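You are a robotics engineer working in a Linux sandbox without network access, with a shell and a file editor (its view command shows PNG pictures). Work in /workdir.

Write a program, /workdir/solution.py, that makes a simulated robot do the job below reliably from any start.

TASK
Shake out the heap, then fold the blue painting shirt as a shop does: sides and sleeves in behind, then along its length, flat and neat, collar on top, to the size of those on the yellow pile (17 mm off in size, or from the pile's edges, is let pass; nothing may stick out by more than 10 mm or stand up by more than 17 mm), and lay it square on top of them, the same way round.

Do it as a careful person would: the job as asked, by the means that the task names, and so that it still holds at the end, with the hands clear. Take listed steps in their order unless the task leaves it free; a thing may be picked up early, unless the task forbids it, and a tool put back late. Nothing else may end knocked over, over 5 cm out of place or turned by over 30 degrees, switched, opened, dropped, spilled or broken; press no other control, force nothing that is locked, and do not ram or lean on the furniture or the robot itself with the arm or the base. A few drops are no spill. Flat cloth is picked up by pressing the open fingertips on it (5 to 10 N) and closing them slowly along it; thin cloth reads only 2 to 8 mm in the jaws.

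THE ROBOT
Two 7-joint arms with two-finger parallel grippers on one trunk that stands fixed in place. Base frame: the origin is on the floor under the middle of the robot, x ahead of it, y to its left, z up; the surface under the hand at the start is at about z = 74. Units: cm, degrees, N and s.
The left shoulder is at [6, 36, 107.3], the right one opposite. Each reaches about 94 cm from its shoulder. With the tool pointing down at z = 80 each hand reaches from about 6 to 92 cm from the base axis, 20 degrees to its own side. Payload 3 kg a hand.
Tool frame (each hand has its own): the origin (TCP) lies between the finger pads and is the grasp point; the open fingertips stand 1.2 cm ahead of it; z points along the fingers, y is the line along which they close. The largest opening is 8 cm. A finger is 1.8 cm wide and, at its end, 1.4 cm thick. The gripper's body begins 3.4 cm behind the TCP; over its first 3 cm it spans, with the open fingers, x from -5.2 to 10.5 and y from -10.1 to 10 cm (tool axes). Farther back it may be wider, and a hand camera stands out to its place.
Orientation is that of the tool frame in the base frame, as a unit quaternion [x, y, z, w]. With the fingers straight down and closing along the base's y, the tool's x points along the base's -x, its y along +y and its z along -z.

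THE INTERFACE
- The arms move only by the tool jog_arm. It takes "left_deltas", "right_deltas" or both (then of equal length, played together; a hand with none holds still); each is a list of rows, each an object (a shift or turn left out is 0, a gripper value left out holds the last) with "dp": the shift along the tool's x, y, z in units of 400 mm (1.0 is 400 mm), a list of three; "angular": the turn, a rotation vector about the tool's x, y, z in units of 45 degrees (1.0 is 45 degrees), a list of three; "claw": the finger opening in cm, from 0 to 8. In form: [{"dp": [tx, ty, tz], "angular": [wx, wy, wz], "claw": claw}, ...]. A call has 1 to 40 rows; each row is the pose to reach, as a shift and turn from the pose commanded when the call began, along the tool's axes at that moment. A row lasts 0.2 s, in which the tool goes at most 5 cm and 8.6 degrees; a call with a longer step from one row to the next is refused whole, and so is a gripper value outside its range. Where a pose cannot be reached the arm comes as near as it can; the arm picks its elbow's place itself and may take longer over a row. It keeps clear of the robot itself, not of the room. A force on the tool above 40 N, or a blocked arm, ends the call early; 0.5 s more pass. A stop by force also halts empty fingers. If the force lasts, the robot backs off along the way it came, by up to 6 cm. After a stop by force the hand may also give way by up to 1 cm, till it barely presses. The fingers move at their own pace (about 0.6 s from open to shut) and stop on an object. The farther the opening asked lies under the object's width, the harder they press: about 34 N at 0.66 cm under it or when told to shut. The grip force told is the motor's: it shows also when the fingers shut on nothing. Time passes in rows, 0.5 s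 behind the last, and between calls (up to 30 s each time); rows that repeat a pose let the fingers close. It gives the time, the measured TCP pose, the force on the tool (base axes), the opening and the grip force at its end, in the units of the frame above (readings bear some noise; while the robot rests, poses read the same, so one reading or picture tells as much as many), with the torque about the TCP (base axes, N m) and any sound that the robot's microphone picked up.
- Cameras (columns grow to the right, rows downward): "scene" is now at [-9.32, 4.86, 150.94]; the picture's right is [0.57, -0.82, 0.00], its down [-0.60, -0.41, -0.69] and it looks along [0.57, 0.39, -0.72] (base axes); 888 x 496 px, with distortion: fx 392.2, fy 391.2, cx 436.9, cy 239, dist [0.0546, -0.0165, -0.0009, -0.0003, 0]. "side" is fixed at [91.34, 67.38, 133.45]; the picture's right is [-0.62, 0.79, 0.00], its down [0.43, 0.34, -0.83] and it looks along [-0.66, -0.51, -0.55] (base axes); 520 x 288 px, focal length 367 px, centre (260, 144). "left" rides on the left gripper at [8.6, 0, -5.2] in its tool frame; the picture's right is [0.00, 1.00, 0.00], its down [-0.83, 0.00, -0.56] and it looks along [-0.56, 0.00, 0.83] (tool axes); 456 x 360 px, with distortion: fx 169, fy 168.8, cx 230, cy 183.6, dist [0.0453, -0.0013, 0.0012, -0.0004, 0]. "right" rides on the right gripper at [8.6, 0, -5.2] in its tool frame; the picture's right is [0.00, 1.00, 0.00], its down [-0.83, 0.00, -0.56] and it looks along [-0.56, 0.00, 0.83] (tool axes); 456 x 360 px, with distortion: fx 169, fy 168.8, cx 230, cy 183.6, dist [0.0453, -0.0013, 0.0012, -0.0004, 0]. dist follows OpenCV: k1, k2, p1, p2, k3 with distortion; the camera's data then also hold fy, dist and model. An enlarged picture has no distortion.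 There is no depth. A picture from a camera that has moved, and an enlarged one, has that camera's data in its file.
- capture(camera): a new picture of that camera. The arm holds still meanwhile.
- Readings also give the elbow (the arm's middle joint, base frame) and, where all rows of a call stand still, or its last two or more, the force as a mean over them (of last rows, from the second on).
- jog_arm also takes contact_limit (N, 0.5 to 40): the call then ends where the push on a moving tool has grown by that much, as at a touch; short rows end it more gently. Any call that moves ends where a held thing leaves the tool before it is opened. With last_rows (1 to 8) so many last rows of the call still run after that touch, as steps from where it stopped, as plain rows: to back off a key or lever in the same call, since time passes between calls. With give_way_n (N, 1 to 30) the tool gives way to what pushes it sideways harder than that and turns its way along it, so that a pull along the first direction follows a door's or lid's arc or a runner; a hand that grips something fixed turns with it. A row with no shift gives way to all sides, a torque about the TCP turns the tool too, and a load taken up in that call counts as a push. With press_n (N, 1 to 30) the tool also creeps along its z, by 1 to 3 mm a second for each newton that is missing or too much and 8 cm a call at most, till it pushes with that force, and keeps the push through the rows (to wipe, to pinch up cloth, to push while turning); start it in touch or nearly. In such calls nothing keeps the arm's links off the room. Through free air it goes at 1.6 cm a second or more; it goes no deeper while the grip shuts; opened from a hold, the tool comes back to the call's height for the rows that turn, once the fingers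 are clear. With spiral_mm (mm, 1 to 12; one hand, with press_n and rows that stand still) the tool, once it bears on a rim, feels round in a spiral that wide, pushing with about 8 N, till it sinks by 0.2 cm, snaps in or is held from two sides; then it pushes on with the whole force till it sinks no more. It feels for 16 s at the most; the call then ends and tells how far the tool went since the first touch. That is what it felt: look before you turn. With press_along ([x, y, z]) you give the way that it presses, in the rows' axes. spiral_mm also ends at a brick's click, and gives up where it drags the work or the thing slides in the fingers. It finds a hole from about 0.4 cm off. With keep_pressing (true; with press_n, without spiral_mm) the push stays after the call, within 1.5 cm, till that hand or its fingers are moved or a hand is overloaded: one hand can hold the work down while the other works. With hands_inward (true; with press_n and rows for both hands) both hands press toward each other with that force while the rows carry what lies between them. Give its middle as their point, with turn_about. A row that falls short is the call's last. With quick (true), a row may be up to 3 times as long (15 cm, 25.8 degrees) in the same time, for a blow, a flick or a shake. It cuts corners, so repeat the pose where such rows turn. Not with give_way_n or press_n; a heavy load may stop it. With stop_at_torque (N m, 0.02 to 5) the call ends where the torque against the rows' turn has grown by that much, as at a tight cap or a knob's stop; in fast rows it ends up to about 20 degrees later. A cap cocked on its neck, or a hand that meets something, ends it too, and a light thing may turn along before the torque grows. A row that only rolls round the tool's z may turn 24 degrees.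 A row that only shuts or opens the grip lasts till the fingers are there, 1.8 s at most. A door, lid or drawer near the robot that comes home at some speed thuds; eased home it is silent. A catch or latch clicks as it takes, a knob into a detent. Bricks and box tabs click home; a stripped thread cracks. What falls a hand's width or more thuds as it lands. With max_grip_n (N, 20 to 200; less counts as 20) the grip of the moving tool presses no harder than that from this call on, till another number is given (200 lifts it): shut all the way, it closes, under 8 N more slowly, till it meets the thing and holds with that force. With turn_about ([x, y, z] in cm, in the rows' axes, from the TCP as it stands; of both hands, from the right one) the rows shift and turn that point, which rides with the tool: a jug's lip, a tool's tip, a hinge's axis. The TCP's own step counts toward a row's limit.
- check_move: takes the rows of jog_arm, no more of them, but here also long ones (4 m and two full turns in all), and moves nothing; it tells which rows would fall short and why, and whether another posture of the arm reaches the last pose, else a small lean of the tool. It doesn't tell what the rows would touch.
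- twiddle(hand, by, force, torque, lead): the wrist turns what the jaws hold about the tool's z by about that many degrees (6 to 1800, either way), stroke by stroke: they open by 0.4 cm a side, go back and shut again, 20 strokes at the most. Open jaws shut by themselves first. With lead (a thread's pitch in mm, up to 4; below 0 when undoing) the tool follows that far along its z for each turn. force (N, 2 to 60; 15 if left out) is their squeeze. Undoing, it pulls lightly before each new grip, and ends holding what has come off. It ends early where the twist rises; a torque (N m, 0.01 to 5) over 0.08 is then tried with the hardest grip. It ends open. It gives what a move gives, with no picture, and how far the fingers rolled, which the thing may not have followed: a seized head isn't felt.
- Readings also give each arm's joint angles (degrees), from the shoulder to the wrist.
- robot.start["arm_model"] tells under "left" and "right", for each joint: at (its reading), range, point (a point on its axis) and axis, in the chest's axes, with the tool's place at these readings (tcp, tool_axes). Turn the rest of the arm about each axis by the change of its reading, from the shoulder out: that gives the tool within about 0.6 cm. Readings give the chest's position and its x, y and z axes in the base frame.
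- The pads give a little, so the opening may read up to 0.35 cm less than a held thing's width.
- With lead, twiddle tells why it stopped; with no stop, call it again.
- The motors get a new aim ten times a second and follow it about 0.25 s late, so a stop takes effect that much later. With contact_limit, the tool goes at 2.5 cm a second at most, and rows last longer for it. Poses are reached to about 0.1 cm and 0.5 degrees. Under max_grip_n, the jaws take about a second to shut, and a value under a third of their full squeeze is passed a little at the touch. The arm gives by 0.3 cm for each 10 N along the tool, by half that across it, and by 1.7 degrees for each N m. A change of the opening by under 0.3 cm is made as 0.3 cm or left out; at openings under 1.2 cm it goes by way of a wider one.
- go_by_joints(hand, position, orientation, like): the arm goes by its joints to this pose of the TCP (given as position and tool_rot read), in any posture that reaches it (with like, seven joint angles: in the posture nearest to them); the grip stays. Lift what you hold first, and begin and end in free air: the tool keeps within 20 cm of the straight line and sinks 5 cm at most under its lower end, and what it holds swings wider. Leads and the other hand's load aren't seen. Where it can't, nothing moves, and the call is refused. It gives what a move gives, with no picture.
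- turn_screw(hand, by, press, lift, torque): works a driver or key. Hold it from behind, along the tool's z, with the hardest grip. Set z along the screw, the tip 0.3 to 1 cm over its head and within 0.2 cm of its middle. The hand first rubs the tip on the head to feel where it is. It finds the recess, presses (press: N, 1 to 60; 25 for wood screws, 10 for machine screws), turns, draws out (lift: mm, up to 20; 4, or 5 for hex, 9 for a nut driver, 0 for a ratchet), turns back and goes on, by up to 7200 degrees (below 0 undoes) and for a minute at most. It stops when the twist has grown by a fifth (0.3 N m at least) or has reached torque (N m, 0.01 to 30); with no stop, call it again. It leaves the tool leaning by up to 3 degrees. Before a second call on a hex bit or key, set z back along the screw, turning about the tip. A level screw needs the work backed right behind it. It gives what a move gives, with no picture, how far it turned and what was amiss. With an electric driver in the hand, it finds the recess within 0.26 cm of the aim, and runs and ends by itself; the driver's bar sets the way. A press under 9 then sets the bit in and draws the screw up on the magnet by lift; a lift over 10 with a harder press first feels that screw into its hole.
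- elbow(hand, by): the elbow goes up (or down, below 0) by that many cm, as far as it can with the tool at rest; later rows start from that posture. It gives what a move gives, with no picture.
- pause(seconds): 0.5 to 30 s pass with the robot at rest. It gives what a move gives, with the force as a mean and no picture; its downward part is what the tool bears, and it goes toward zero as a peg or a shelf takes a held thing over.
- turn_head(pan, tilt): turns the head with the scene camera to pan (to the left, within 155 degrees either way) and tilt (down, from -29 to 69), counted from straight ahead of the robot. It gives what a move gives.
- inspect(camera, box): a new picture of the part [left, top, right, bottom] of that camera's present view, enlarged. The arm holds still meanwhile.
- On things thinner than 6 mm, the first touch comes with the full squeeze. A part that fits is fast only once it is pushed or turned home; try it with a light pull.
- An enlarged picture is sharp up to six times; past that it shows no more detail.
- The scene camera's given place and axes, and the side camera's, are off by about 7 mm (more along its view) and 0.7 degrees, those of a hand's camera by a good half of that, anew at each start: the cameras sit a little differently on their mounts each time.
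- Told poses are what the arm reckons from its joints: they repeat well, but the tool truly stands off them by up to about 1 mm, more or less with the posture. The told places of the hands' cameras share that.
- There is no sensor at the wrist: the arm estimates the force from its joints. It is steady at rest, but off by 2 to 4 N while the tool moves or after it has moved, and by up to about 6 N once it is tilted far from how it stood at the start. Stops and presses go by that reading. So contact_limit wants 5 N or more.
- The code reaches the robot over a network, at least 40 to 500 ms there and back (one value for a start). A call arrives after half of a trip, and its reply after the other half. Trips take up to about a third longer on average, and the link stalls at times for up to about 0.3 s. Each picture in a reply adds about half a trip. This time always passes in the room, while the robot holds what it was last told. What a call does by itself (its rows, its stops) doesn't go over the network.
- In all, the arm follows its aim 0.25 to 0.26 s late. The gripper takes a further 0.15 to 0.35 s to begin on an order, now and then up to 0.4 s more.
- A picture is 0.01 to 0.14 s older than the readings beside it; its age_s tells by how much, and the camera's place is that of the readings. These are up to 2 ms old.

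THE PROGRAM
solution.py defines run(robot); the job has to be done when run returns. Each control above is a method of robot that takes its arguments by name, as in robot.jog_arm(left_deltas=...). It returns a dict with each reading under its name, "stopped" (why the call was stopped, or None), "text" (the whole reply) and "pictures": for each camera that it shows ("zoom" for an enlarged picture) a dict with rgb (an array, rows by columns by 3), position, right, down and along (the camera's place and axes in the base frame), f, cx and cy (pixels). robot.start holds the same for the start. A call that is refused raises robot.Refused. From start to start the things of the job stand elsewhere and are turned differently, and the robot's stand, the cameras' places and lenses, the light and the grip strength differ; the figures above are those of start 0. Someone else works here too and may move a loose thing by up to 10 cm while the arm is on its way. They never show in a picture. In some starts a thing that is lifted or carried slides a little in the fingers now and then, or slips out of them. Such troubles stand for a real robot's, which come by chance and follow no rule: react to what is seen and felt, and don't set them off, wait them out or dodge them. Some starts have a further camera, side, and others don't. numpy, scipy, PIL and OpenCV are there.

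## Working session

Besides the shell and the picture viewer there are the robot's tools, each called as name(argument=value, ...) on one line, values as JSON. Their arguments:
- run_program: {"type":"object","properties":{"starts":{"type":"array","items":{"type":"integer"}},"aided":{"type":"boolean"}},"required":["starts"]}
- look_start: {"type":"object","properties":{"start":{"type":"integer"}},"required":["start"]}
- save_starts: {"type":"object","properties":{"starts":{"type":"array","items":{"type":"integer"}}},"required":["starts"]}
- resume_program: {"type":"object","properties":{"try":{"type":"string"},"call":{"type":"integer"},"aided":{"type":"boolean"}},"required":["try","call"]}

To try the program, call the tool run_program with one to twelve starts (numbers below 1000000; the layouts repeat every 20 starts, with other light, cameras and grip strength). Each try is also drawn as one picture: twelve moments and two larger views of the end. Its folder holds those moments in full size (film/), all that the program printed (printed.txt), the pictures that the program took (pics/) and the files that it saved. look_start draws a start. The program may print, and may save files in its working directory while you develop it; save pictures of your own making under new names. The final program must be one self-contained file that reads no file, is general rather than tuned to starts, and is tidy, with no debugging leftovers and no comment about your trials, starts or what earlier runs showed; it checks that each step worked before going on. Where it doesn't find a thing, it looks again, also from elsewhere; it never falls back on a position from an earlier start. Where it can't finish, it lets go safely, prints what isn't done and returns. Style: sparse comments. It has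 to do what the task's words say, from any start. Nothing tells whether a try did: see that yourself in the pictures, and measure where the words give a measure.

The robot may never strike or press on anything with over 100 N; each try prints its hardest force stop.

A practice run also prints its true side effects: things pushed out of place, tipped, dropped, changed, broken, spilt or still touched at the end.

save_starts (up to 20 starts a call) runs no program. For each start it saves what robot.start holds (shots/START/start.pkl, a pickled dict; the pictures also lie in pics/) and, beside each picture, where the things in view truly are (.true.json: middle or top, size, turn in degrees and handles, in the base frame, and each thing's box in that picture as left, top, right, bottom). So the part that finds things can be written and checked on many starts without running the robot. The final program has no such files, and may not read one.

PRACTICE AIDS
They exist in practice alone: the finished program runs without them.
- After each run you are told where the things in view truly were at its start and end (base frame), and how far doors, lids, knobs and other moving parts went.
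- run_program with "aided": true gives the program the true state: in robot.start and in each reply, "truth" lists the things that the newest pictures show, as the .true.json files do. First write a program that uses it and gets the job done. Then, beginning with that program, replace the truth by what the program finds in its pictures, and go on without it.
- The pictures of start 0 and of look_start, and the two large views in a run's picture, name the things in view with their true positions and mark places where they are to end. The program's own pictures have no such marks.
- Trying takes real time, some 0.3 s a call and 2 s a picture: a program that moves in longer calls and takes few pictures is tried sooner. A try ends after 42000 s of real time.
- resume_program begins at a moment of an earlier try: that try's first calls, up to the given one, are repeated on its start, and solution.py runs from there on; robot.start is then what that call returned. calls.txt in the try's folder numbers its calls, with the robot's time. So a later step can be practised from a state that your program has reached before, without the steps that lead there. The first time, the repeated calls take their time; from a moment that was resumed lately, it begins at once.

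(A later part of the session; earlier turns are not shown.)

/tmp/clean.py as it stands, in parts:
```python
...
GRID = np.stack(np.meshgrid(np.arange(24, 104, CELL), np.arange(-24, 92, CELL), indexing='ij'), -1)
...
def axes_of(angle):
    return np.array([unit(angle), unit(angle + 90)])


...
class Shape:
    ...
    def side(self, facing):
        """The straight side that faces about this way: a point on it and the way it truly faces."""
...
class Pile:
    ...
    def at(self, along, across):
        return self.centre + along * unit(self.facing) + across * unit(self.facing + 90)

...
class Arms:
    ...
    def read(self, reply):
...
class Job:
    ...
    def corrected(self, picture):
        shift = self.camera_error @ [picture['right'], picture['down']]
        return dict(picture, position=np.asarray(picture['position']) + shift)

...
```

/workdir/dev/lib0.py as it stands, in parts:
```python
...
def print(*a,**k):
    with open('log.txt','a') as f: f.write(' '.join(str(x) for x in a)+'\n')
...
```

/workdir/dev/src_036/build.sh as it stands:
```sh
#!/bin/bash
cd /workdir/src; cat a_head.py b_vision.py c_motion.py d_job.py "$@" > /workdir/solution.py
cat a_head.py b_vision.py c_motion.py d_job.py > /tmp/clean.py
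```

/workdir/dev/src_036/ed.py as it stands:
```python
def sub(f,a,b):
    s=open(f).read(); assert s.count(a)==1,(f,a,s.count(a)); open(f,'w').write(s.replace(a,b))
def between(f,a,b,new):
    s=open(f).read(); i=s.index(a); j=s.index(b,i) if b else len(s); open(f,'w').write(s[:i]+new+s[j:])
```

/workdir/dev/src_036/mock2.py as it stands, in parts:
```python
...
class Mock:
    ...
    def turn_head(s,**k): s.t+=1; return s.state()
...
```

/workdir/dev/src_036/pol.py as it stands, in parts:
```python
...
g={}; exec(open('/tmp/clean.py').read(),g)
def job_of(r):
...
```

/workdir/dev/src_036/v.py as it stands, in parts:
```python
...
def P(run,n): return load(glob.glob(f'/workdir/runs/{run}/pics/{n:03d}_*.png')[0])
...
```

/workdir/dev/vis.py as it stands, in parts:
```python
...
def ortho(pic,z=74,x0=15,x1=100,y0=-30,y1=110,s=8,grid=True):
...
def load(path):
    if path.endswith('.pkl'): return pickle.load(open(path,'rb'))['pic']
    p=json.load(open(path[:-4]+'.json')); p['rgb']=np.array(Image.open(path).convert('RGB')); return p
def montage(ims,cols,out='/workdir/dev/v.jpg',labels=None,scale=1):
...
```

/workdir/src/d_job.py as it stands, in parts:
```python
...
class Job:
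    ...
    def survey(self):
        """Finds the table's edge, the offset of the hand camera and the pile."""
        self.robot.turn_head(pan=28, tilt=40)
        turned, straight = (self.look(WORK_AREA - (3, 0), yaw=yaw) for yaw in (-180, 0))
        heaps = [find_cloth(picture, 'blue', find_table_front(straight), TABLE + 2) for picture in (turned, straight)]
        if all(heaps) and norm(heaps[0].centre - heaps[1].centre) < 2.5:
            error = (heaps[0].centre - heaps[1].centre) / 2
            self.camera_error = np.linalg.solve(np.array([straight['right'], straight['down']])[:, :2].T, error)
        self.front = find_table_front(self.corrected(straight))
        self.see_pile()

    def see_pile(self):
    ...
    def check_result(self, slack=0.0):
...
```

```bash
cd /workdir/src; python3 - <<'E'
from ed import *
sub('d_job.py',"""        self.robot.turn_head(pan=28, tilt=40)
""","""        self.robot.turn_head(pan=28, tilt=40)
        self.camera_error = np.zeros(2)
""")
E
./build.sh; cp *.py ../dev/src_036/; cat > t26.py <<'E'
from pol import *
r='035_start78'; j,E,pic=job_of(r)
e=[e for e in E if 'see_pile/look' in e[1]]; j.look=lambda *a,**k:pic(e[-1][0]); j.see_pile(); print(j.pile.centre,j.pile.width,j.pile.length)
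j.pile=None; j.search=lambda *a:np.array([60,8.]); j.feel_height=lambda p:78.1; j.see_pile(); print(j.pile.centre,j.pile.width,j.pile.length)
e=[e for e in E if '_result' in e[1]]; j.look=lambda *a,**k:pic(e[-1][0]); j.check_result(); print('result ok')
try: j.see_pile()
except g['Setback'] as s: print('covered:',s)
E
python3 t26.py; timeout 100 python3 mock3.py v 3 2>&1 | head -12 | cut -c1-150; cmp /tmp/clean.py /workdir/solution.py && echo clean
```

```text
[60.82669862  8.25237094] 19.061018758166174 23.020778393720754
[60.80183841  8.27252974] 19.100582459298213 23.104920856215017
result ok
covered: the yellow pile is not in view
   5.9 insist/survey/<genexpr>/look                  n=21 gap=40 [ 47.3  43.  112.2] [ 59.6 -23.5 101.3] 
   7.6 insist/survey/<genexpr>/look                  n=5 gap=51 [ 50.6  42.  114.3] [ 60. -28. 100.] 
  12.6 insist/survey/<genexpr>/look                  n=20 gap=52 [ 60.   42.  114.3] [ 60. -28. 100.] 
  14.7 insist/survey/<genexpr>/look                  n=7 gap=52 [ 63.4  42.  114.3] [ 60. -28. 100.] 
  17.8 insist/survey/see_pile/look                   n=9 gap=21 [ 70.1   8.7 102.3] [ 60. -28. 100.] 
  19.6 insist/survey/see_pile/feel_height            n=4 gap=20 [63.9  7.7 85.2] [ 60. -28. 100.] 
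  24.3 insist/survey/see_pile/feel_height            n=31 gap=21 [63.9  7.7 79.2] [ 60. -28. 100.] touch
  27.6 lay_out/see_shirt/look                        n=13 gap=18 [ 66.4  42.  114.3] [ 60. -28. 100.] 
  32.8 lay_out/trail/descend                         n=21 gap=53 [53.8 47.4 77.1] [ 60. -28. 100.] 
  40.2 lay_out/trail/pinch                           n=12 gap=58 [53.8 47.4 75.4] [ 60. -28. 100.] 
  45.3 lay_out/trail                                 n=22 gap=58 [ 57.6  72.  131.2] [ 60. -28. 100.] 
  47.6 lay_out/trail/shake                           n=8 gap=58 [ 57.6  72.  131.2] [ 60. -28. 100.] 
clean
```

run_program(starts=[104,105,106,107,108,109,110,111,112,113,114,115])

```text
start 104: the program ran to its end; ended at 312 s after 91 calls; force stops 0; side effects: none; picture: runs/036_start104/film.png
truly, at the start (base frame, cm): blue painting shirt middle [58.4, 40.3, 77.0], its own corners (two of the hem, then the upper outer ends) [[51.3, 39.5, 74.2], [56.8, 40.1, 74.1], [62.0, 30.1, 74.1], [52.4, 47.8, 74.1]], the middle of its top edge [67.0, 37.6, 74.4], 20% lying open; folded yellow painting shirt middle [51.2, 3.4, 77.1], turned -87.0 degrees; folded yellow painting shirt middle [52.3, 3.9, 75.0], turned -90.0 degrees; orange paint pan middle [54.0, -19.5, 74.7], turned -89.0 degrees; teal paint pan middle [60.5, -19.5, 74.7], turned -86.0 degrees; beige paint pan middle [54.0, -24.7, 74.7], turned -87.0 degrees; brown paint pan middle [67.0, -19.5, 74.7], turned -92.0 degrees; pink paint pan middle [60.5, -24.7, 74.7], turned -93.0 degrees; yellow paint pan middle [67.0, -24.7, 74.7], turned -90.0 degrees; purple paint pan middle [73.5, -19.5, 74.7], turned -89.0 degrees; blue paint pan middle [54.0, -29.9, 74.7], turned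 -94.0 degrees
truly, at the end (base frame, cm): blue painting shirt middle [49.9, 3.0, 79.3], its own corners (two of the hem, then the upper outer ends) [[56.9, 7.9, 78.8], [57.3, -0.2, 79.3], [54.7, 7.7, 79.4], [54.7, -1.8, 80.0]], the middle of its top edge [61.3, 3.8, 78.3], 28% lying open; grey paint pan middle [60.5, -29.9, 74.7], turned -91.0 degrees; pink paint pan middle [60.5, -24.7, 74.7], turned -93.0 degrees; folded yellow painting shirt middle [51.3, 3.4, 77.1], turned -87.0 degrees; blue paint pan middle [54.0, -29.9, 74.7], turned -94.0 degrees; beige paint pan middle [54.0, -24.7, 74.7], turned -87.0 degrees; black paint pan middle [67.0, -29.9, 74.7], turned -88.0 degrees; yellow paint pan middle [67.0, -24.7, 74.7], turned -90.0 degrees; teal paint pan middle [60.5, -19.5, 74.7], turned -86.0 degrees; orange paint pan middle [54.0, -19.5, 74.7], turned -89.0 degrees; brown paint pan middle [67.0, -19.5, 74.7], turned -92.0 degrees; folded yellow painting shirt middle [52.3, 3.9, 75.0], turned -90.0 degrees; red paint pan middle [73.5, -29.9, 74.7], turned -94.0 degrees; green paint pan middle [73.5, -24.7, 74.7], turned -87.0 degrees; purple paint pan middle [73.5, -19.5, 74.7], turned -89.0 degrees; keeper bar middle [54.0, -47.5, 75.3], turned -90.0 degrees
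The folded shirt lies on the pile.

start 105: the program ran to its end; ended at 414 s after 119 calls; force stops 0; side effects: none; picture: runs/036_start105/film.png
truly, at the start (base frame, cm): blue painting shirt middle [56.6, 37.8, 77.0], its own corners (two of the hem, then the upper outer ends) [[63.7, 38.6, 74.2], [58.2, 37.9, 74.1], [53.0, 47.9, 74.1], [62.6, 30.2, 74.1]], the middle of its top edge [48.0, 40.4, 74.4], 20% lying open; folded yellow painting shirt middle [63.9, 7.5, 77.1], turned -87.0 degrees; folded yellow painting shirt middle [65.0, 8.1, 75.0], turned -89.0 degrees; orange paint pan middle [54.0, -19.5, 74.7], turned -89.0 degrees; teal paint pan middle [60.5, -19.5, 74.7], turned -86.0 degrees; beige paint pan middle [54.0, -24.7, 74.7], turned -87.0 degrees; brown paint pan middle [67.0, -19.5, 74.7], turned -92.0 degrees; pink paint pan middle [60.5, -24.7, 74.7], turned -93.0 degrees; blue paint pan middle [54.0, -29.9, 74.7], turned -94.0 degrees; yellow paint pan middle [67.0, -24.7, 74.7], turned -90.0 degrees; purple paint pan middle [73.5, -19.5, 74.7], turned -89.0 degrees; grey paint pan middle [60.5, -29.9, 74.7], turned -91.0 degrees
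truly, at the end (base frame, cm): blue painting shirt middle [63.3, 7.0, 79.3], its own corners (two of the hem, then the upper outer ends) [[72.1, 12.4, 78.9], [70.5, 2.3, 78.7], [68.4, 6.0, 78.7], [71.3, 4.8, 79.5]], the middle of its top edge [74.4, 7.5, 78.3], 28% lying open; grey paint pan middle [60.5, -29.9, 74.7], turned -91.0 degrees; pink paint pan middle [60.5, -24.7, 74.7], turned -93.0 degrees; folded yellow painting shirt middle [63.9, 7.5, 77.1], turned -87.0 degrees; blue paint pan middle [54.0, -29.9, 74.7], turned -94.0 degrees; beige paint pan middle [54.0, -24.7, 74.7], turned -87.0 degrees; black paint pan middle [67.0, -29.9, 74.7], turned -88.0 degrees; yellow paint pan middle [67.0, -24.7, 74.7], turned -90.0 degrees; teal paint pan middle [60.5, -19.5, 74.7], turned -86.0 degrees; orange paint pan middle [54.0, -19.5, 74.7], turned -89.0 degrees; brown paint pan middle [67.0, -19.5, 74.7], turned -92.0 degrees; folded yellow painting shirt middle [65.0, 8.1, 75.0], turned -89.0 degrees; red paint pan middle [73.5, -29.9, 74.7], turned -94.0 degrees; green paint pan middle [73.5, -24.7, 74.7], turned -87.0 degrees; purple paint pan middle [73.5, -19.5, 74.7], turned -89.0 degrees; keeper bar middle [54.0, -47.5, 75.3], turned -90.0 degrees
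The folded shirt lies on the pile.

start 106: the program ran to its end; ended at 700 s after 211 calls; force stops 0; side effects: none; picture: runs/036_start106/film.png
truly, at the start (base frame, cm): blue painting shirt middle [56.6, 37.8, 77.0], its own corners (two of the hem, then the upper outer ends) [[63.7, 38.6, 74.2], [58.2, 37.9, 74.1], [53.0, 47.9, 74.1], [62.6, 30.2, 74.1]], the middle of its top edge [48.0, 40.4, 74.4], 20% lying open; folded yellow painting shirt middle [51.2, 1.7, 77.1], turned -101.0 degrees; folded yellow painting shirt middle [52.2, 1.5, 75.0], turned -104.0 degrees; orange paint pan middle [54.0, -19.5, 74.7], turned -89.0 degrees; teal paint pan middle [60.5, -19.5, 74.7], turned -86.0 degrees
truly, at the end (base frame, cm): blue painting shirt middle [50.0, 1.6, 79.4], its own corners (two of the hem, then the upper outer ends) [[58.6, 5.5, 78.3], [57.2, -4.6, 78.3], [54.2, 0.9, 78.7], [53.8, -4.9, 80.1]], the middle of its top edge [61.2, -0.7, 78.3], 27% lying open; grey paint pan middle [60.5, -29.9, 74.7], turned -91.0 degrees; pink paint pan middle [60.5, -24.7, 74.7], turned -93.0 degrees; folded yellow painting shirt middle [51.2, 1.7, 77.1], turned -101.0 degrees; blue paint pan middle [54.0, -29.9, 74.7], turned -94.0 degrees; beige paint pan middle [54.0, -24.7, 74.7], turned -87.0 degrees; black paint pan middle [67.0, -29.9, 74.7], turned -88.0 degrees; yellow paint pan middle [67.0, -24.7, 74.7], turned -90.0 degrees; teal paint pan middle [60.5, -19.5, 74.7], turned -86.0 degrees; orange paint pan middle [54.0, -19.5, 74.7], turned -89.0 degrees; brown paint pan middle [67.0, -19.5, 74.7], turned -92.0 degrees; folded yellow painting shirt middle [52.2, 1.5, 75.0], turned -104.0 degrees; red paint pan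 middle [73.5, -29.9, 74.7], turned -94.0 degrees; green paint pan middle [73.5, -24.7, 74.7], turned -87.0 degrees; purple paint pan middle [73.5, -19.5, 74.7], turned -89.0 degrees; keeper bar middle [54.0, -47.5, 75.3], turned -90.0 degrees
Trying again, as a layer sticks out of the folded shirt.
The folded shirt lies on the pile.

start 107: the program ran to its end; ended at 284 s after 92 calls; force stops 0; side effects: none; picture: runs/036_start107/film.png
truly, at the start (base frame, cm): blue painting shirt middle [56.6, 37.7, 77.0], its own corners (two of the hem, then the upper outer ends) [[63.7, 38.5, 74.2], [58.2, 37.9, 74.1], [53.0, 47.9, 74.1], [62.6, 30.2, 74.1]], the middle of its top edge [48.0, 40.4, 74.4], 20% lying open; folded yellow painting shirt middle [61.8, -1.0, 77.1], turned -84.0 degrees; folded yellow painting shirt middle [63.0, -0.1, 75.0], turned -87.0 degrees; orange paint pan middle [54.0, -19.5, 74.7], turned -89.0 degrees
truly, at the end (base frame, cm): blue painting shirt middle [61.0, -1.3, 79.3], its own corners (two of the hem, then the upper outer ends) [[66.4, 3.4, 78.7], [67.5, -3.7, 78.7], [66.3, 2.3, 78.4], [68.5, -5.5, 79.7]], the middle of its top edge [72.8, -0.5, 78.3], 28% lying open; grey paint pan middle [60.5, -29.9, 74.7], turned -91.0 degrees; pink paint pan middle [60.5, -24.7, 74.7], turned -93.0 degrees; folded yellow painting shirt middle [61.8, -1.0, 77.1], turned -84.0 degrees; blue paint pan middle [54.0, -29.9, 74.7], turned -94.0 degrees; beige paint pan middle [54.0, -24.7, 74.7], turned -87.0 degrees; black paint pan middle [67.0, -29.9, 74.7], turned -88.0 degrees; yellow paint pan middle [67.0, -24.7, 74.7], turned -90.0 degrees; teal paint pan middle [60.5, -19.5, 74.7], turned -86.0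 degrees; orange paint pan middle [54.0, -19.5, 74.7], turned -89.0 degrees; brown paint pan middle [67.0, -19.5, 74.7], turned -92.0 degrees; folded yellow painting shirt middle [62.9, -0.1, 75.0], turned -87.0 degrees; red paint pan middle [73.5, -29.9, 74.7], turned -94.0 degrees; green paint pan middle [73.5, -24.7, 74.7], turned -87.0 degrees; purple paint pan middle [73.5, -19.5, 74.7], turned -89.0 degrees; keeper bar middle [54.0, -47.5, 75.3], turned -90.0 degrees
The folded shirt lies on the pile.

start 108: the program ran to its end; ended at 323 s after 90 calls; force stops 0; side effects: none; picture: runs/036_start108/film.png
truly, at the start (base frame, cm): blue painting shirt middle [58.3, 40.3, 77.0], its own corners (two of the hem, then the upper outer ends) [[51.3, 39.5, 74.2], [56.8, 40.1, 74.1], [62.0, 30.1, 74.1], [52.4, 47.8, 74.1]], the middle of its top edge [67.0, 37.6, 74.4], 20% lying open; folded yellow painting shirt middle [58.3, 9.6, 77.1], turned -107.0 degrees; folded yellow painting shirt middle [59.3, 9.8, 75.0], turned -110.0 degrees; orange paint pan middle [54.0, -19.5, 74.7], turned -89.0 degrees; teal paint pan middle [60.5, -19.5, 74.7], turned -86.0 degrees; brown paint pan middle [67.0, -19.5, 74.7], turned -92.0 degrees; beige paint pan middle [54.0, -24.7, 74.7], turned -87.0 degrees; pink paint pan middle [60.5, -24.7, 74.7], turned -93.0 degrees; purple paint pan middle [73.5, -19.5, 74.7], turned -89.0 degrees; yellow paint pan middle [67.0, -24.7, 74.7], turned -90.0 degrees; blue paint pan middle [54.0, -29.9, 74.7], turned -94.0 degrees; grey paint pan middle [60.5, -29.9, 74.7], turned -91.0 degrees; green paint pan middle [73.5, -24.7, 74.7], turned -87.0 degrees; black paint pan middle [67.0, -29.9, 74.7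], turned -88.0 degrees
truly, at the end (base frame, cm): blue painting shirt middle [57.4, 10.1, 79.5], its own corners (two of the hem, then the upper outer ends) [[65.8, 13.5, 78.6], [62.2, 5.9, 78.3], [61.8, 11.2, 78.7], [60.9, 5.6, 80.3]], the middle of its top edge [67.8, 6.8, 78.3], 28% lying open; grey paint pan middle [60.5, -29.9, 74.7], turned -91.0 degrees; pink paint pan middle [60.5, -24.7, 74.7], turned -93.0 degrees; folded yellow painting shirt middle [58.3, 9.6, 77.1], turned -107.0 degrees; blue paint pan middle [54.0, -29.9, 74.7], turned -94.0 degrees; beige paint pan middle [54.0, -24.7, 74.7], turned -87.0 degrees; black paint pan middle [67.0, -29.9, 74.7], turned -88.0 degrees; yellow paint pan middle [67.0, -24.7, 74.7], turned -90.0 degrees; teal paint pan middle [60.5, -19.5, 74.7], turned -86.0 degrees; orange paint pan middle [54.0, -19.5, 74.7], turned -89.0 degrees; brown paint pan middle [67.0, -19.5, 74.7], turned -92.0 degrees; folded yellow painting shirt middle [59.3, 9.8, 75.0], turned -110.0 degrees; red paint pan middle [73.5, -29.9, 74.7], turned -94.0 degrees; green paint pan middle [73.5, -24.7, 74.7], turned -87.0 degrees; purple paint pan middle [73.5, -19.5, 74.7], turned -89.0 degrees; keeper bar middle [54.0, -47.5, 75.3], turned -90.0 degrees
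The folded shirt lies on the pile.

start 109: the program ran to its end; ended at 297 s after 91 calls; force stops 0; side effects: none; picture: runs/036_start109/film.png
truly, at the start (base frame, cm): blue painting shirt middle [56.6, 37.7, 77.0], its own corners (two of the hem, then the upper outer ends) [[63.7, 38.5, 74.2], [58.2, 37.9, 74.1], [53.0, 47.9, 74.1], [62.6, 30.2, 74.1]], the middle of its top edge [48.0, 40.4, 74.4], 20% lying open; folded yellow painting shirt middle [68.7, 7.2, 77.1], turned -106.0 degrees; folded yellow painting shirt middle [69.6, 7.2, 75.0], turned -108.0 degrees; orange paint pan middle [54.0, -19.5, 74.7], turned -89.0 degrees; teal paint pan middle [60.5, -19.5, 74.7], turned -86.0 degrees; brown paint pan middle [67.0, -19.5, 74.7], turned -92.0 degrees; beige paint pan middle [54.0, -24.7, 74.7], turned -87.0 degrees
truly, at the end (base frame, cm): blue painting shirt middle [68.0, 7.2, 79.3], its own corners (two of the hem, then the upper outer ends) [[77.8, 9.7, 78.3], [75.7, 1.4, 78.8], [74.3, 11.1, 79.2], [72.0, 0.7, 79.6]], the middle of its top edge [78.5, 3.2, 78.3], 28% lying open; grey paint pan middle [60.5, -29.9, 74.7], turned -91.0 degrees; folded yellow painting shirt middle [68.7, 7.2, 77.1], turned -106.0 degrees; pink paint pan middle [60.5, -24.7, 74.7], turned -93.0 degrees; blue paint pan middle [54.0, -29.9, 74.7], turned -94.0 degrees; beige paint pan middle [54.0, -24.7, 74.7], turned -87.0 degrees; black paint pan middle [67.0, -29.9, 74.7], turned -88.0 degrees; yellow paint pan middle [67.0, -24.7, 74.7], turned -90.0 degrees; teal paint pan middle [60.5, -19.5, 74.7], turned -86.0 degrees; orange paint pan middle [54.0, -19.5, 74.7], turned -89.0 degrees; folded yellow painting shirt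 middle [69.6, 7.3, 75.0], turned -108.0 degrees; brown paint pan middle [67.0, -19.5, 74.7], turned -92.0 degrees; red paint pan middle [73.5, -29.9, 74.7], turned -94.0 degrees; green paint pan middle [73.5, -24.7, 74.7], turned -87.0 degrees; purple paint pan middle [73.5, -19.5, 74.7], turned -89.0 degrees; keeper bar middle [54.0, -47.5, 75.3], turned -90.0 degrees
The folded shirt lies on the pile.

start 110: the program ran to its end; ended at 404 s after 118 calls; force stops 0; side effects: none; picture: runs/036_start110/film.png
truly, at the start (base frame, cm): blue painting shirt middle [58.4, 40.3, 77.0], its own corners (two of the hem, then the upper outer ends) [[51.3, 39.5, 74.2], [56.8, 40.1, 74.1], [62.0, 30.1, 74.1], [52.4, 47.8, 74.1]], the middle of its top edge [67.0, 37.6, 74.4], 20% lying open; folded yellow painting shirt middle [62.6, 5.8, 77.1], turned -85.0 degrees; folded yellow painting shirt middle [63.8, 6.5, 75.0], turned -88.0 degrees; orange paint pan middle [54.0, -19.5, 74.7], turned -89.0 degrees; teal paint pan middle [60.5, -19.5, 74.7], turned -86.0 degrees; brown paint pan middle [67.0, -19.5, 74.7], turned -92.0 degrees; beige paint pan middle [54.0, -24.7, 74.7], turned -87.0 degrees; pink paint pan middle [60.5, -24.7, 74.7], turned -93.0 degrees
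truly, at the end (base frame, cm): blue painting shirt middle [61.7, 6.0, 79.3], its own corners (two of the hem, then the upper outer ends) [[69.3, 10.9, 78.7], [68.3, 2.7, 79.0], [65.5, 8.8, 79.5], [69.7, 4.9, 78.7]], the middle of its top edge [73.2, 7.4, 78.3], 30% lying open; grey paint pan middle [60.5, -29.9, 74.7], turned -91.0 degrees; pink paint pan middle [60.5, -24.7, 74.7], turned -93.0 degrees; folded yellow painting shirt middle [62.6, 5.8, 77.1], turned -85.0 degrees; blue paint pan middle [54.0, -29.9, 74.7], turned -94.0 degrees; beige paint pan middle [54.0, -24.7, 74.7], turned -87.0 degrees; black paint pan middle [67.0, -29.9, 74.7], turned -88.0 degrees; yellow paint pan middle [67.0, -24.7, 74.7], turned -90.0 degrees; teal paint pan middle [60.5, -19.5, 74.7], turned -86.0 degrees; orange paint pan middle [54.0, -19.5, 74.7], turned -89.0 degrees; brown paint pan middle [67.0, -19.5, 74.7], turned -92.0 degrees; folded yellow painting shirt middle [63.8, 6.5, 75.0], turned -88.0 degrees; red paint pan middle [73.5, -29.9, 74.7], turned -94.0 degrees; green paint pan middle [73.5, -24.7, 74.7], turned -87.0 degrees; purple paint pan middle [73.5, -19.5, 74.7], turned -89.0 degrees; keeper bar middle [54.0, -47.5, 75.3], turned -90.0 degrees
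The folded shirt lies on the pile.

start 111: the program ran to its end; ended at 308 s after 91 calls; force stops 0; side effects: none; picture: runs/036_start111/film.png
truly, at the start (base frame, cm): blue painting shirt middle [56.6, 37.8, 77.0], its own corners (two of the hem, then the upper outer ends) [[63.7, 38.6, 74.2], [58.2, 37.9, 74.1], [53.0, 47.9, 74.1], [62.6, 30.2, 74.1]], the middle of its top edge [48.0, 40.4, 74.4], 20% lying open; folded yellow painting shirt middle [64.4, 0.3, 77.1], turned -87.0 degrees; folded yellow painting shirt middle [65.6, 0.9, 75.0], turned -89.0 degrees; orange paint pan middle [54.0, -19.5, 74.7], turned -89.0 degrees; teal paint pan middle [60.5, -19.5, 74.7], turned -86.0 degrees; beige paint pan middle [54.0, -24.7, 74.7], turned -87.0 degrees; brown paint pan middle [67.0, -19.5, 74.7], turned -92.0 degrees; pink paint pan middle [60.5, -24.7, 74.7], turned -93.0 degrees
truly, at the end (base frame, cm): blue painting shirt middle [63.7, 0.4, 79.4], its own corners (two of the hem, then the upper outer ends) [[70.2, 5.3, 78.8], [70.0, -5.3, 78.9], [68.3, 1.8, 78.2], [70.7, -3.2, 79.0]], the middle of its top edge [75.6, 1.3, 78.2], 29% lying open; grey paint pan middle [60.5, -29.9, 74.7], turned -91.0 degrees; folded yellow painting shirt middle [64.5, 0.3, 77.1], turned -87.0 degrees; pink paint pan middle [60.5, -24.7, 74.7], turned -93.0 degrees; blue paint pan middle [54.0, -29.9, 74.7], turned -94.0 degrees; beige paint pan middle [54.0, -24.7, 74.7], turned -87.0 degrees; black paint pan middle [67.0, -29.9, 74.7], turned -88.0 degrees; yellow paint pan middle [67.0, -24.7, 74.7], turned -90.0 degrees; teal paint pan middle [60.5, -19.5, 74.7], turned -86.0 degrees; orange paint pan middle [54.0, -19.5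, 74.7], turned -89.0 degrees; folded yellow painting shirt middle [65.6, 0.9, 75.0], turned -89.0 degrees; brown paint pan middle [67.0, -19.5, 74.7], turned -92.0 degrees; red paint pan middle [73.5, -29.9, 74.7], turned -94.0 degrees; green paint pan middle [73.5, -24.7, 74.7], turned -87.0 degrees; purple paint pan middle [73.5, -19.5, 74.7], turned -89.0 degrees; keeper bar middle [54.0, -47.5, 75.3], turned -90.0 degrees
The folded shirt lies on the pile.

start 112: the program ran to its end; ended at 330 s after 102 calls; force stops 0; side effects: none; picture: runs/036_start112/film.png
truly, at the start (base frame, cm): blue painting shirt middle [56.6, 37.7, 77.0], its own corners (two of the hem, then the upper outer ends) [[63.7, 38.5, 74.2], [58.2, 37.9, 74.1], [53.0, 47.9, 74.1], [62.6, 30.2, 74.1]], the middle of its top edge [48.0, 40.4, 74.4], 20% lying open; folded yellow painting shirt middle [51.5, 1.3, 77.1], turned -97.0 degrees; folded yellow painting shirt middle [52.5, 1.0, 75.0], turned -100.0 degrees; orange paint pan middle [54.0, -19.5, 74.7], turned -89.0 degrees; teal paint pan middle [60.5, -19.5, 74.7], turned -86.0 degrees; beige paint pan middle [54.0, -24.7, 74.7], turned -87.0 degrees; brown paint pan middle [67.0, -19.5, 74.7], turned -92.0 degrees; pink paint pan middle [60.5, -24.7, 74.7], turned -93.0 degrees
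truly, at the end (base frame, cm): blue painting shirt middle [50.5, 1.0, 79.2], its own corners (two of the hem, then the upper outer ends) [[58.8, 3.5, 78.7], [58.0, -4.7, 78.7], [57.2, 4.9, 79.2], [55.3, -3.6, 79.5]], the middle of its top edge [62.0, 0.4, 78.3], 29% lying open; grey paint pan middle [60.5, -29.9, 74.7], turned -91.0 degrees; pink paint pan middle [60.5, -24.7, 74.7], turned -93.0 degrees; blue paint pan middle [54.0, -29.9, 74.7], turned -94.0 degrees; folded yellow painting shirt middle [51.5, 1.3, 77.1], turned -97.0 degrees; beige paint pan middle [54.0, -24.7, 74.7], turned -87.0 degrees; black paint pan middle [67.0, -29.9, 74.7], turned -88.0 degrees; yellow paint pan middle [67.0, -24.7, 74.7], turned -90.0 degrees; teal paint pan middle [60.5, -19.5, 74.7], turned -86.0 degrees; orange paint pan middle [54.0, -19.5, 74.7], turned -89.0 degrees; brown paint pan middle [67.0, -19.5, 74.7], turned -92.0 degrees; folded yellow painting shirt middle [52.5, 1.0, 75.0], turned -100.0 degrees; red paint pan middle [73.5, -29.9, 74.7], turned -94.0 degrees; green paint pan middle [73.5, -24.7, 74.7], turned -87.0 degrees; purple paint pan middle [73.5, -19.5, 74.7], turned -89.0 degrees; keeper bar middle [54.0, -47.5, 75.3], turned -90.0 degrees
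The folded shirt lies on the pile.

start 113: the program ran to its end; ended at 288 s after 92 calls; force stops 0; side effects: none; picture: runs/036_start113/film.png
truly, at the start (base frame, cm): blue painting shirt middle [56.6, 37.7, 77.0], its own corners (two of the hem, then the upper outer ends) [[63.7, 38.5, 74.2], [58.2, 37.9, 74.1], [53.0, 47.9, 74.1], [62.6, 30.2, 74.1]], the middle of its top edge [48.0, 40.4, 74.4], 20% lying open; folded yellow painting shirt middle [66.2, 7.0, 77.1], turned -117.0 degrees; folded yellow painting shirt middle [67.1, 7.4, 75.0], turned -120.0 degrees; orange paint pan middle [54.0, -19.5, 74.7], turned -89.0 degrees; teal paint pan middle [60.5, -19.5, 74.7], turned -86.0 degrees; brown paint pan middle [67.0, -19.5, 74.7], turned -92.0 degrees; beige paint pan middle [54.0, -24.7, 74.7], turned -87.0 degrees; pink paint pan middle [60.5, -24.7, 74.7], turned -93.0 degrees; purple paint pan middle [73.5, -19.5, 74.7], turned -89.0 degrees; yellow paint pan middle [67.0, -24.7, 74.7], turned -90.0 degrees; blue paint pan middle [54.0, -29.9, 74.7], turned -94.0 degrees; green paint pan middle [73.5, -24.7, 74.7], turned -87.0 degrees; grey paint pan middle [60.5, -29.9, 74.7], turned -91.0 degrees
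truly, at the end (base frame, cm): blue painting shirt middle [64.9, 7.8, 79.3], its own corners (two of the hem, then the upper outer ends) [[74.1, 11.8, 79.0], [71.2, 0.6, 78.6], [71.2, 9.2, 78.7], [68.4, 1.1, 80.1]], the middle of its top edge [74.8, 2.2, 78.3], 29% lying open; grey paint pan middle [60.5, -29.9, 74.7], turned -91.0 degrees; pink paint pan middle [60.5, -24.7, 74.7], turned -93.0 degrees; folded yellow painting shirt middle [66.3, 7.0, 77.1], turned -117.0 degrees; blue paint pan middle [54.0, -29.9, 74.7], turned -94.0 degrees; beige paint pan middle [54.0, -24.7, 74.7], turned -87.0 degrees; black paint pan middle [67.0, -29.9, 74.7], turned -88.0 degrees; yellow paint pan middle [67.0, -24.7, 74.7], turned -90.0 degrees; teal paint pan middle [60.5, -19.5, 74.7], turned -86.0 degrees; orange paint pan middle [54.0, -19.5, 74.7], turned -89.0 degrees; folded yellow painting shirt middle [67.1, 7.4, 75.0], turned -120.0 degrees; brown paint pan middle [67.0, -19.5, 74.7], turned -92.0 degrees; red paint pan middle [73.5, -29.9, 74.7], turned -94.0 degrees; green paint pan middle [73.5, -24.7, 74.7], turned -87.0 degrees; purple paint pan middle [73.5, -19.5, 74.7], turned -89.0 degrees; keeper bar middle [54.0, -47.5, 75.3], turned -90.0 degrees
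The folded shirt lies on the pile.

start 114: the program ran to its end; ended at 1522 s after 435 calls; force stops 0; side effects: none; picture: runs/036_start114/film.png
truly, at the start (base frame, cm): blue painting shirt middle [56.6, 37.8, 77.0], its own corners (two of the hem, then the upper outer ends) [[63.7, 38.6, 74.2], [58.2, 37.9, 74.1], [53.0, 47.9, 74.1], [62.6, 30.2, 74.1]], the middle of its top edge [48.0, 40.4, 74.4], 20% lying open; folded yellow painting shirt middle [62.4, 2.3, 77.1], turned -91.0 degrees; folded yellow painting shirt middle [63.4, 2.4, 75.0], turned -94.0 degrees; orange paint pan middle [54.0, -19.5, 74.7], turned -89.0 degrees
truly, at the end (base frame, cm): blue painting shirt middle [61.6, 1.6, 79.2], its own corners (two of the hem, then the upper outer ends) [[70.3, 5.1, 78.3], [68.9, -3.0, 78.6], [69.4, 4.8, 78.9], [68.3, -3.1, 79.3]], the middle of its top edge [73.0, -0.9, 78.4], 29% lying open; grey paint pan middle [60.5, -29.9, 74.7], turned -91.0 degrees; pink paint pan middle [60.5, -24.7, 74.7], turned -93.0 degrees; folded yellow painting shirt middle [62.5, 2.1, 77.1], turned -92.0 degrees; blue paint pan middle [54.0, -29.9, 74.7], turned -94.0 degrees; beige paint pan middle [54.0, -24.7, 74.7], turned -87.0 degrees; black paint pan middle [67.0, -29.9, 74.7], turned -88.0 degrees; yellow paint pan middle [67.0, -24.7, 74.7], turned -90.0 degrees; teal paint pan middle [60.5, -19.5, 74.7], turned -86.0 degrees; orange paint pan middle [54.0, -19.5, 74.7], turned -89.0 degrees; brown paint pan middle [67.0, -19.5, 74.7], turned -92.0 degrees; folded yellow painting shirt middle [63.4, 2.3, 75.0], turned -94.0 degrees; red paint pan middle [73.5, -29.9, 74.7], turned -94.0 degrees; green paint pan middle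 [73.5, -24.7, 74.7], turned -87.0 degrees; purple paint pan middle [73.5, -19.5, 74.7], turned -89.0 degrees; keeper bar middle [54.0, -47.5, 75.3], turned -90.0 degrees
Trying again, as a layer sticks out of the folded shirt.
Trying again, as the folded shirt does not match the pile.
The folded shirt lies on the pile.

start 115: the program ran to its end; ended at 295 s after 92 calls; force stops 0; side effects: none; picture: runs/036_start115/film.png
truly, at the start (base frame, cm): blue painting shirt middle [56.6, 37.7, 77.0], its own corners (two of the hem, then the upper outer ends) [[63.7, 38.5, 74.2], [58.2, 37.9, 74.1], [53.0, 47.9, 74.1], [62.6, 30.2, 74.1]], the middle of its top edge [48.0, 40.4, 74.4], 20% lying open; folded yellow painting shirt middle [63.7, 7.3, 77.1], turned -77.0 degrees; folded yellow painting shirt middle [64.7, 8.5, 75.0], turned -79.0 degrees; orange paint pan middle [54.0, -19.5, 74.7], turned -89.0 degrees; teal paint pan middle [60.5, -19.5, 74.7], turned -86.0 degrees; beige paint pan middle [54.0, -24.7, 74.7], turned -87.0 degrees; brown paint pan middle [67.0, -19.5, 74.7], turned -92.0 degrees; pink paint pan middle [60.5, -24.7, 74.7], turned -93.0 degrees; yellow paint pan middle [67.0, -24.7, 74.7], turned -90.0 degrees; blue paint pan middle [54.0, -29.9, 74.7], turned -94.0 degrees; purple paint pan middle [73.5, -19.5, 74.7], turned -89.0 degrees; grey paint pan middle [60.5, -29.9, 74.7], turned -91.0 degrees
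truly, at the end (base frame, cm): blue painting shirt middle [62.8, 7.4, 79.2], its own corners (two of the hem, then the upper outer ends) [[67.9, 15.8, 78.8], [72.0, 2.8, 79.0], [65.6, 10.3, 79.2], [68.1, 9.1, 78.9]], the middle of its top edge [74.3, 10.0, 78.3], 30% lying open; grey paint pan middle [60.5, -29.9, 74.7], turned -91.0 degrees; pink paint pan middle [60.5, -24.7, 74.7], turned -93.0 degrees; folded yellow painting shirt middle [63.7, 7.3, 77.1], turned -77.0 degrees; blue paint pan middle [54.0, -29.9, 74.7], turned -94.0 degrees; beige paint pan middle [54.0, -24.7, 74.7], turned -87.0 degrees; black paint pan middle [67.0, -29.9, 74.7], turned -88.0 degrees; yellow paint pan middle [67.0, -24.7, 74.7], turned -90.0 degrees; teal paint pan middle [60.5, -19.5, 74.7], turned -86.0 degrees; orange paint pan middle [54.0, -19.5, 74.7], turned -89.0 degrees; brown paint pan middle [67.0, -19.5, 74.7], turned -92.0 degrees; folded yellow painting shirt middle [64.7, 8.5, 75.0], turned -79.0 degrees; red paint pan middle [73.5, -29.9, 74.7], turned -94.0 degrees; green paint pan middle [73.5, -24.7, 74.7], turned -87.0 degrees; purple paint pan middle [73.5, -19.5, 74.7], turned -89.0 degrees; keeper bar middle [54.0, -47.5, 75.3], turned -90.0 degrees
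The folded shirt lies on the pile.
```

```bash
cd /workdir/src; R=$(ls ../runs | grep ^036); ./keep.sh $R; cat v.py; ls ../runs/036_start114/pics | grep png | tr '\n' ' '; ls ../runs/036_start104/pics | grep png | tr '\n' ' '; ls ../runs/036_start104/film; cat ../runs/036_start104/calls.txt | tr '\n' ';' | cut -c1-2500
```

```text
import sys; sys.path.insert(0,'/workdir/dev')
from vis import load,ortho,montage
import glob,cv2,numpy as np
def P(run,n): return load(glob.glob(f'/workdir/runs/{run}/pics/{n:03d}_*.png')[0])
def O(run,n,z=74.3,box=(28,92,8,68),s=8): return ortho(P(run,n),z,*box,s=s)
from piles import P as PL, corners
import os
def NS(r): return sorted(int(f[:3]) for f in os.listdir('/workdir/runs/'+r+'/pics') if f.endswith('png'))
def onpile(r,n,z=79,s=16):
    k=int(r.split('start')[1])%20; c=np.round(PL[k]['centre']).astype(int); box=(c[0]-17,c[0]+17,c[1]-17,c[1]+17)
    im=ortho(P(r,n),z,*box,s=s,grid=False); C=corners(PL[k])
    cv2.polylines(im,[np.c_[(box[3]-C[:,1])*s,(box[1]-C[:,0])*s].astype(np.int32)],True,(255,0,255)); return im
from vis import project
from scipy import ndimage as ndi
def hmap(a,b,c,z0,z1,half=15,s=8):
    box=(int(c[0]-half),int(c[0]+half),int(c[1]-half),int(c[1]+half)); zs=np.arange(z0,z1,.1); S=[]
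    def hp(p,z):
        g=ortho(p,z,*box,s=s,grid=False).astype(np.float32).sum(2); g=np.log(g+10); return cv2.GaussianBlur(g,(0,0),.7)-cv2.GaussianBlur(g,(0,0),3)
    for z in zs:
        A,B=hp(a,z),hp(b,z); G=lambda x:cv2.GaussianBlur(x,(0,0),4.5)
        S.append(G(A*B)/np.sqrt(G(A*A)*G(B*B)+1e-12))
    S=np.array(S); H=zs[S.argmax(0)]; q=S.max(0)
    im=ortho(a,np.median(H[q>.4]),*box,s=s,grid=False); blue=(im[...,2].astype(int)-im[...,0]>40)
    ok=ndi.binary_erosion(blue,iterations=5)&(q>.3); H=ndi.median_filter(H,5)
    col=cv2.applyColorMap(np.clip((H-z0)/(z1-z0)*255,0,255).astype(np.uint8),cv2.COLORMAP_TURBO)[...,::-1].copy(); col[~ok]=im[~ok]//2
    col=cv2.resize(col,None,fx=2,fy=2)
    for i in range(16,H.shape[0],24):
        for j in range(16,H.shape[1],24):
            if ok[i,j]: cv2.putText(col,'%.1f'%(H[i,j]-z0),(2*j-12,2*i+4),0,.4,(0,0,0))
    return col,H[ok]
000_left.png 000_right.png 000_scene.png 000_side.png 005_zoom.png 009_zoom.png 010_left.png 013_zoom.png 018_zoom.png 034_zoom.png 050_zoom.png 062_zoom.png 074_zoom.png 083_zoom.png 085_zoom.png 094_zoom.png 103_zoom.png 105_zoom.png 115_zoom.png 120_zoom.png 122_zoom.png 123_left.png 125_zoom.png 139_zoom.png 152_zoom.png 162_zoom.png 174_zoom.png 184_zoom.png 195_zoom.png 205_zoom.png 215_zoom.png 225_zoom.png 236_zoom.png 247_zoom.png 257_zoom.png 268_zoom.png 278_zoom.png 289_zoom.png 298_zoom.png 308_zoom.png 315_zoom.png 317_zoom.png 325_zoom.png 332_zoom.png 334_zoom.png 343_zoom.png 348_zoom.png 351_zoom.png 352_left.png 354_zoom.png 365_zoom.png 375_zoom.png 385_zoom.png 396_zoom.png 405_zoom.png 415_zoom.png 425_zoom.png 436_zoom.png 445_zoom.png 455_zoom.png 462_zoom.png 464_zoom.png 471_zoom.png 479_zoom.png 481_zoom.png 489_zoom.png 494_zoom.png 000_left.png 000_right.png 000_scene.png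 000_side.png 005_zoom.png 009_zoom.png 010_left.png 013_zoom.png 018_zoom.png 032_zoom.png 047_zoom.png 060_zoom.png 072_zoom.png 081_zoom.png 083_zoom.png 092_zoom.png 101_zoom.png 103_zoom.png 115_zoom.png 121_zoom.png 00_0s.png
01_20s.png
02_45s.png
03_59s.png
04_78s.png
05_101s.png
06_124s.png
07_159s.png
08_194s.png
09_219s.png
10_264s.png
11_312s.png
1 1.3 s turn_head;2 6.3 s jog_arm;3 8.1 s jog_arm;4 8.4 s inspect;5 13.5 s jog_arm;6 15.7 s jog_arm;7 16.0 s inspect;8 17.3 s capture;9 20.5 s jog_arm;10 20.9 s inspect;11 23.0 s jog_arm;12 28.4 s jog_arm;13 32.2 s jog_arm;14 32.5 s inspect;15 33.6 s check_move;16 36.4 s jog_arm;17 45.1 s jog_arm;18 49.4 s jog_arm;19 53.7 s jog_arm;20 58.9 s jog_arm;21 61.3 s jog_arm;22 64.5 s jog_arm;23 64.8 s inspect;24 65.8 s check_move;25 71.0 s jog_arm;26 78.5 s jog_arm;27 83.7 s jog_arm;28 86.0 s jog_arm;29 88.3 s jog_arm;30 94.0 s jog_arm;31 96.6 s jog_arm;32 100.9 s jog_arm;33 101.3 s inspect;34 102.4 s check_move;35 108.1 s jog_arm;36 117.8 s jog_arm;37 122.0 s jog_arm;38 124.3 s jog_arm;39 130.6 s jog_arm;40 133.2 s jog_arm;41 137.9 s jog_arm;42 138.2 s inspect;43 139.8 s check_move;44 145.4 s jog_arm;45 158.5 s jog_arm;46 162.9 s jog_arm;47 165.1 s jog_arm;48 171.4 s jog_arm;49 173.9 s jog_arm;50 178.6 s jog_arm;51 178.9 s inspect;52 180.0 s check_move;53 183.9 s jog_arm;54 192.3 s jog_arm;55 194.2 s jog_arm;56 197.4 s jog_arm;57 201.6 s jog_arm;58 201.9 s inspect;59 203.8 s jog_arm;60 204.1 s inspect;61 205.1 s check_move;62 210.3 s jog_arm;63 213.7 s jog_arm;64 218.9 s jog_arm;65 221.5 s jog_arm;66 224.7 s jog_arm;67 225.0 s inspect;68 225.9 s check_move;69 231.2 s jog_arm;70 234.7 s jog_arm;71 239.0 s jog_arm;72 241.3 s jog_arm;73 246.2 s jog_arm;74 246.5 s inspect;75 250.3 s jog_arm;76 250.6 s inspect;77 251.6 s check_move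;78 257.5 s jog_arm;79 264.2 s jog_arm;80 268.8 s jog_arm;81 277.2 s jog_arm;82 279.2 s jog_arm;83 285.2 s jog_arm;84 288.6 s go_by_joints;85 291.2 s go_by_joints;86 291.6 s inspect;87 300.9 s jog_arm;88 301.9 s jog_arm;89 308.8 s jog_arm;90 311.0 s jog_arm;91 311.3 s inspect;
```

View /workdir/runs/036_start114/film.png

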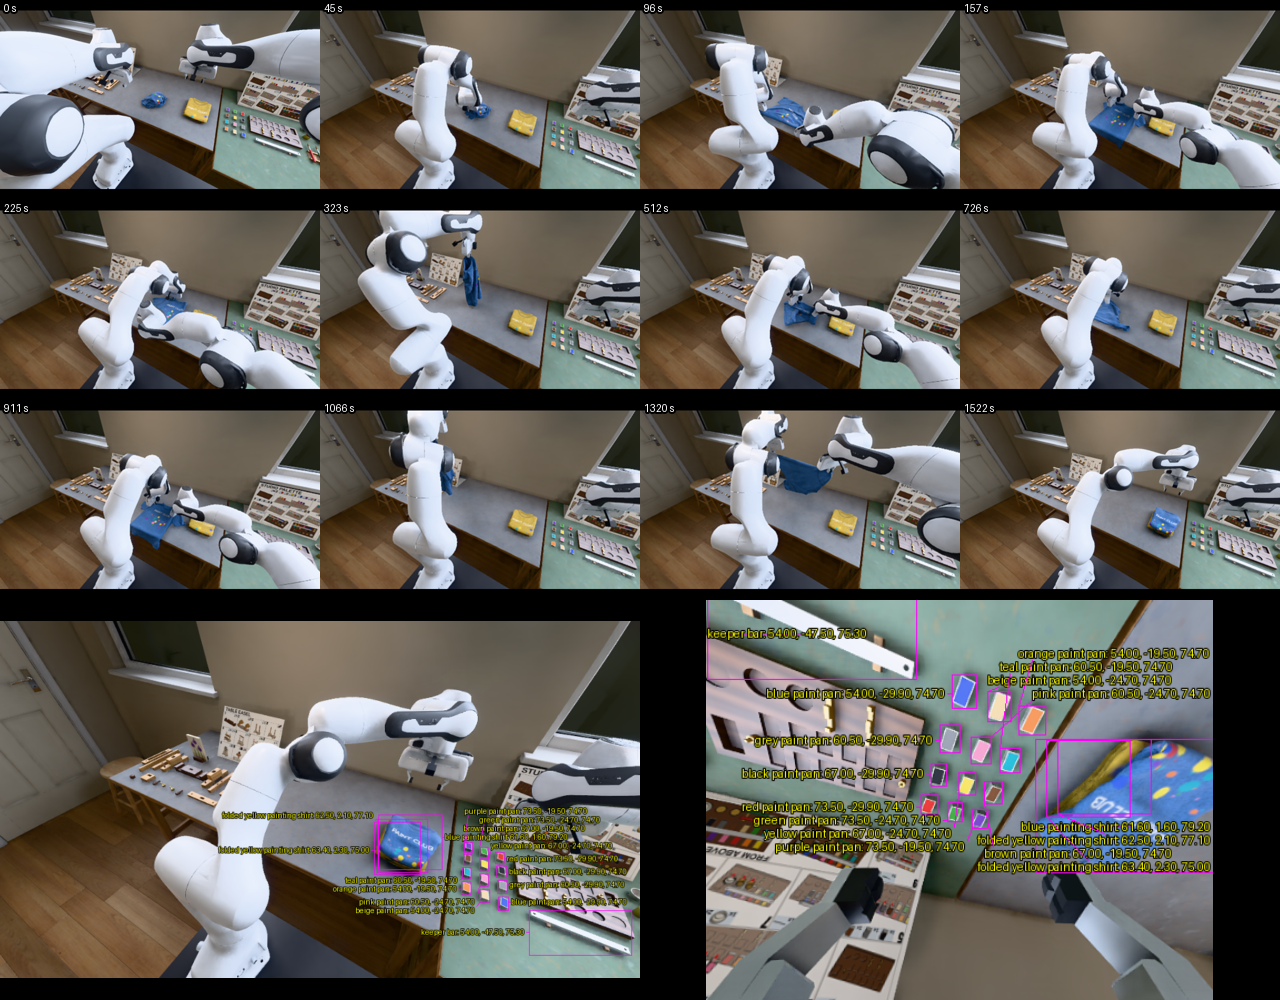

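```bash
cd /workdir/src; cat > fc.py <<'E'
"""End states of clean runs: python3 fc.py runs..."""
from v import *
import pickle,re,json
g={}; exec(open('/tmp/clean.py').read(),g); unit,axes_of,GRID=g['unit'],g['axes_of'],g['GRID']
def zooms(r): return sorted(int(f[:3]) for f in os.listdir(f'/workdir/runs/{r}/pics') if f.endswith('zoom.png'))
def job(r):
    k=int(r.split('start')[1])%20
    class Rb: start=pickle.load(open(f'/workdir/shots/{k}/start.pkl','rb'))
    j=g['Job'](Rb); pic=lambda n:{k:(np.array(v) if isinstance(v,list) else v) for k,v in P(r,n).items()}; Z=zooms(r)
    turned,straight=pic(Z[0]),pic(Z[1])
    heaps=[g['find_cloth'](p,'blue',g['find_table_front'](straight),76) for p in (turned,straight)]
    j.camera_error=np.linalg.solve(np.array([straight['right'],straight['down']])[:,:2].T,(heaps[0].centre-heaps[1].centre)/2)
    j.front=g['find_table_front'](j.corrected(straight)); return j,Z,lambda n:j.corrected(pic(n))
def packet(r,j,pic,np_,n,s=14):
    p=g['Pile'](g['find_cloth'](pic(np_),'yellow',j.front,76.05),78.05); k=22.9/p.length
    f=g['find_cloth'](pic(n),'blue',j.front,79.55); ax=axes_of(p.facing); loc=(f.outline-p.centre)@ax.T*k
    pts=(GRID[ndi.binary_opening(f.plain)]-p.centre)@ax.T
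    b=np.array([loc.max(0),-loc.min(0)])-(11.45,9.45)
    box=(p.centre[0]-16,p.centre[0]+16,p.centre[1]-16,p.centre[1]+16); im=ortho(pic(n),79.55,*box,s=s,grid=False)
    C=np.array([p.at(a*11.45/k,c*9.45/k) for a,c in((1,1),(1,-1),(-1,-1),(-1,1))])
    cv2.polylines(im,[np.c_[(box[3]-C[:,1])*s,(box[1]-C[:,0])*s].astype(np.int32)],True,(255,0,255))
    try: turn=(f.side(p.facing-90)[1]+f.side(p.facing+90)[1])/2-p.facing
    except Exception: turn=np.nan
    print(r,n,'size %.1f x %.1f'%tuple(np.ptp(loc,axis=0)),'beyond collar %.1f fold %.1f left %.1f right %.1f'%(b[0,0],b[1,0],b[0,1],b[1,1]),'step %.1f turn %.1f'%(g['largest_step'](pts),turn),'| pile %.1f x %.1f'%(p.length,p.width))
    return im
if __name__=='__main__':
    ims=[];lab=[]
    for r in sys.argv[1:]:
        j,Z,pic=job(r); ims.append(packet(r,j,pic,Z[-4],Z[-1])); lab.append(r)
    montage(ims,4,labels=lab)
E
python3 fc.py $(ls ../runs | grep ^036)
```

```text
036_start104 121 size 23.4 x 19.5 beyond collar -0.1 fold 0.6 left 0.1 right 0.5 step 0.3 turn -0.3 | pile 23.1 x 19.1
036_start105 152 size 23.4 x 20.3 beyond collar 0.2 fold 0.3 left 0.5 right 0.9 step 0.3 turn -0.2 | pile 22.9 x 19.0
036_start106 257 size 23.0 x 18.6 beyond collar -0.1 fold 0.2 left -0.6 right 0.3 step 0.3 turn -1.6 | pile 23.1 x 19.1
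036_start107 121 size 23.2 x 19.1 beyond collar 0.0 fold 0.3 left -0.3 right 0.5 step 0.4 turn -0.5 | pile 23.6 x 19.7
036_start108 120 size 22.8 x 19.3 beyond collar -0.2 fold 0.1 left 0.1 right 0.3 step 0.2 turn -1.7 | pile 22.7 x 19.0
036_start109 119 size 22.9 x 19.4 beyond collar -0.1 fold 0.0 left -0.1 right 0.6 step 0.3 turn -0.3 | pile 22.8 x 18.9
036_start110 152 size 23.3 x 20.2 beyond collar 0.1 fold 0.3 left 1.2 right 0.1 step 0.3 turn 0.4 | pile 23.1 x 19.2
036_start111 122 size 24.1 x 19.5 beyond collar 0.4 fold 0.8 left 0.5 right 0.0 step 0.4 turn 0.3 | pile 23.2 x 19.3
036_start112 133 size 23.3 x 19.9 beyond collar 0.1 fold 0.3 left -0.1 right 1.1 step 0.4 turn -1.4 | pile 22.6 x 18.6
036_start113 120 size 23.0 x 19.8 beyond collar -0.6 fold 0.7 left 0.8 right 0.2 step 0.5 turn 1.9 | pile 23.4 x 19.3
036_start114 494 size 23.6 x 19.7 beyond collar 0.4 fold 0.4 left -0.6 right 1.5 step 0.4 turn -6.4 | pile 22.9 x 19.0
036_start115 121 size 23.7 x 20.7 beyond collar 0.4 fold 0.4 left 1.3 right 0.4 step 0.3 turn 3.2 | pile 23.2 x 19.4
```

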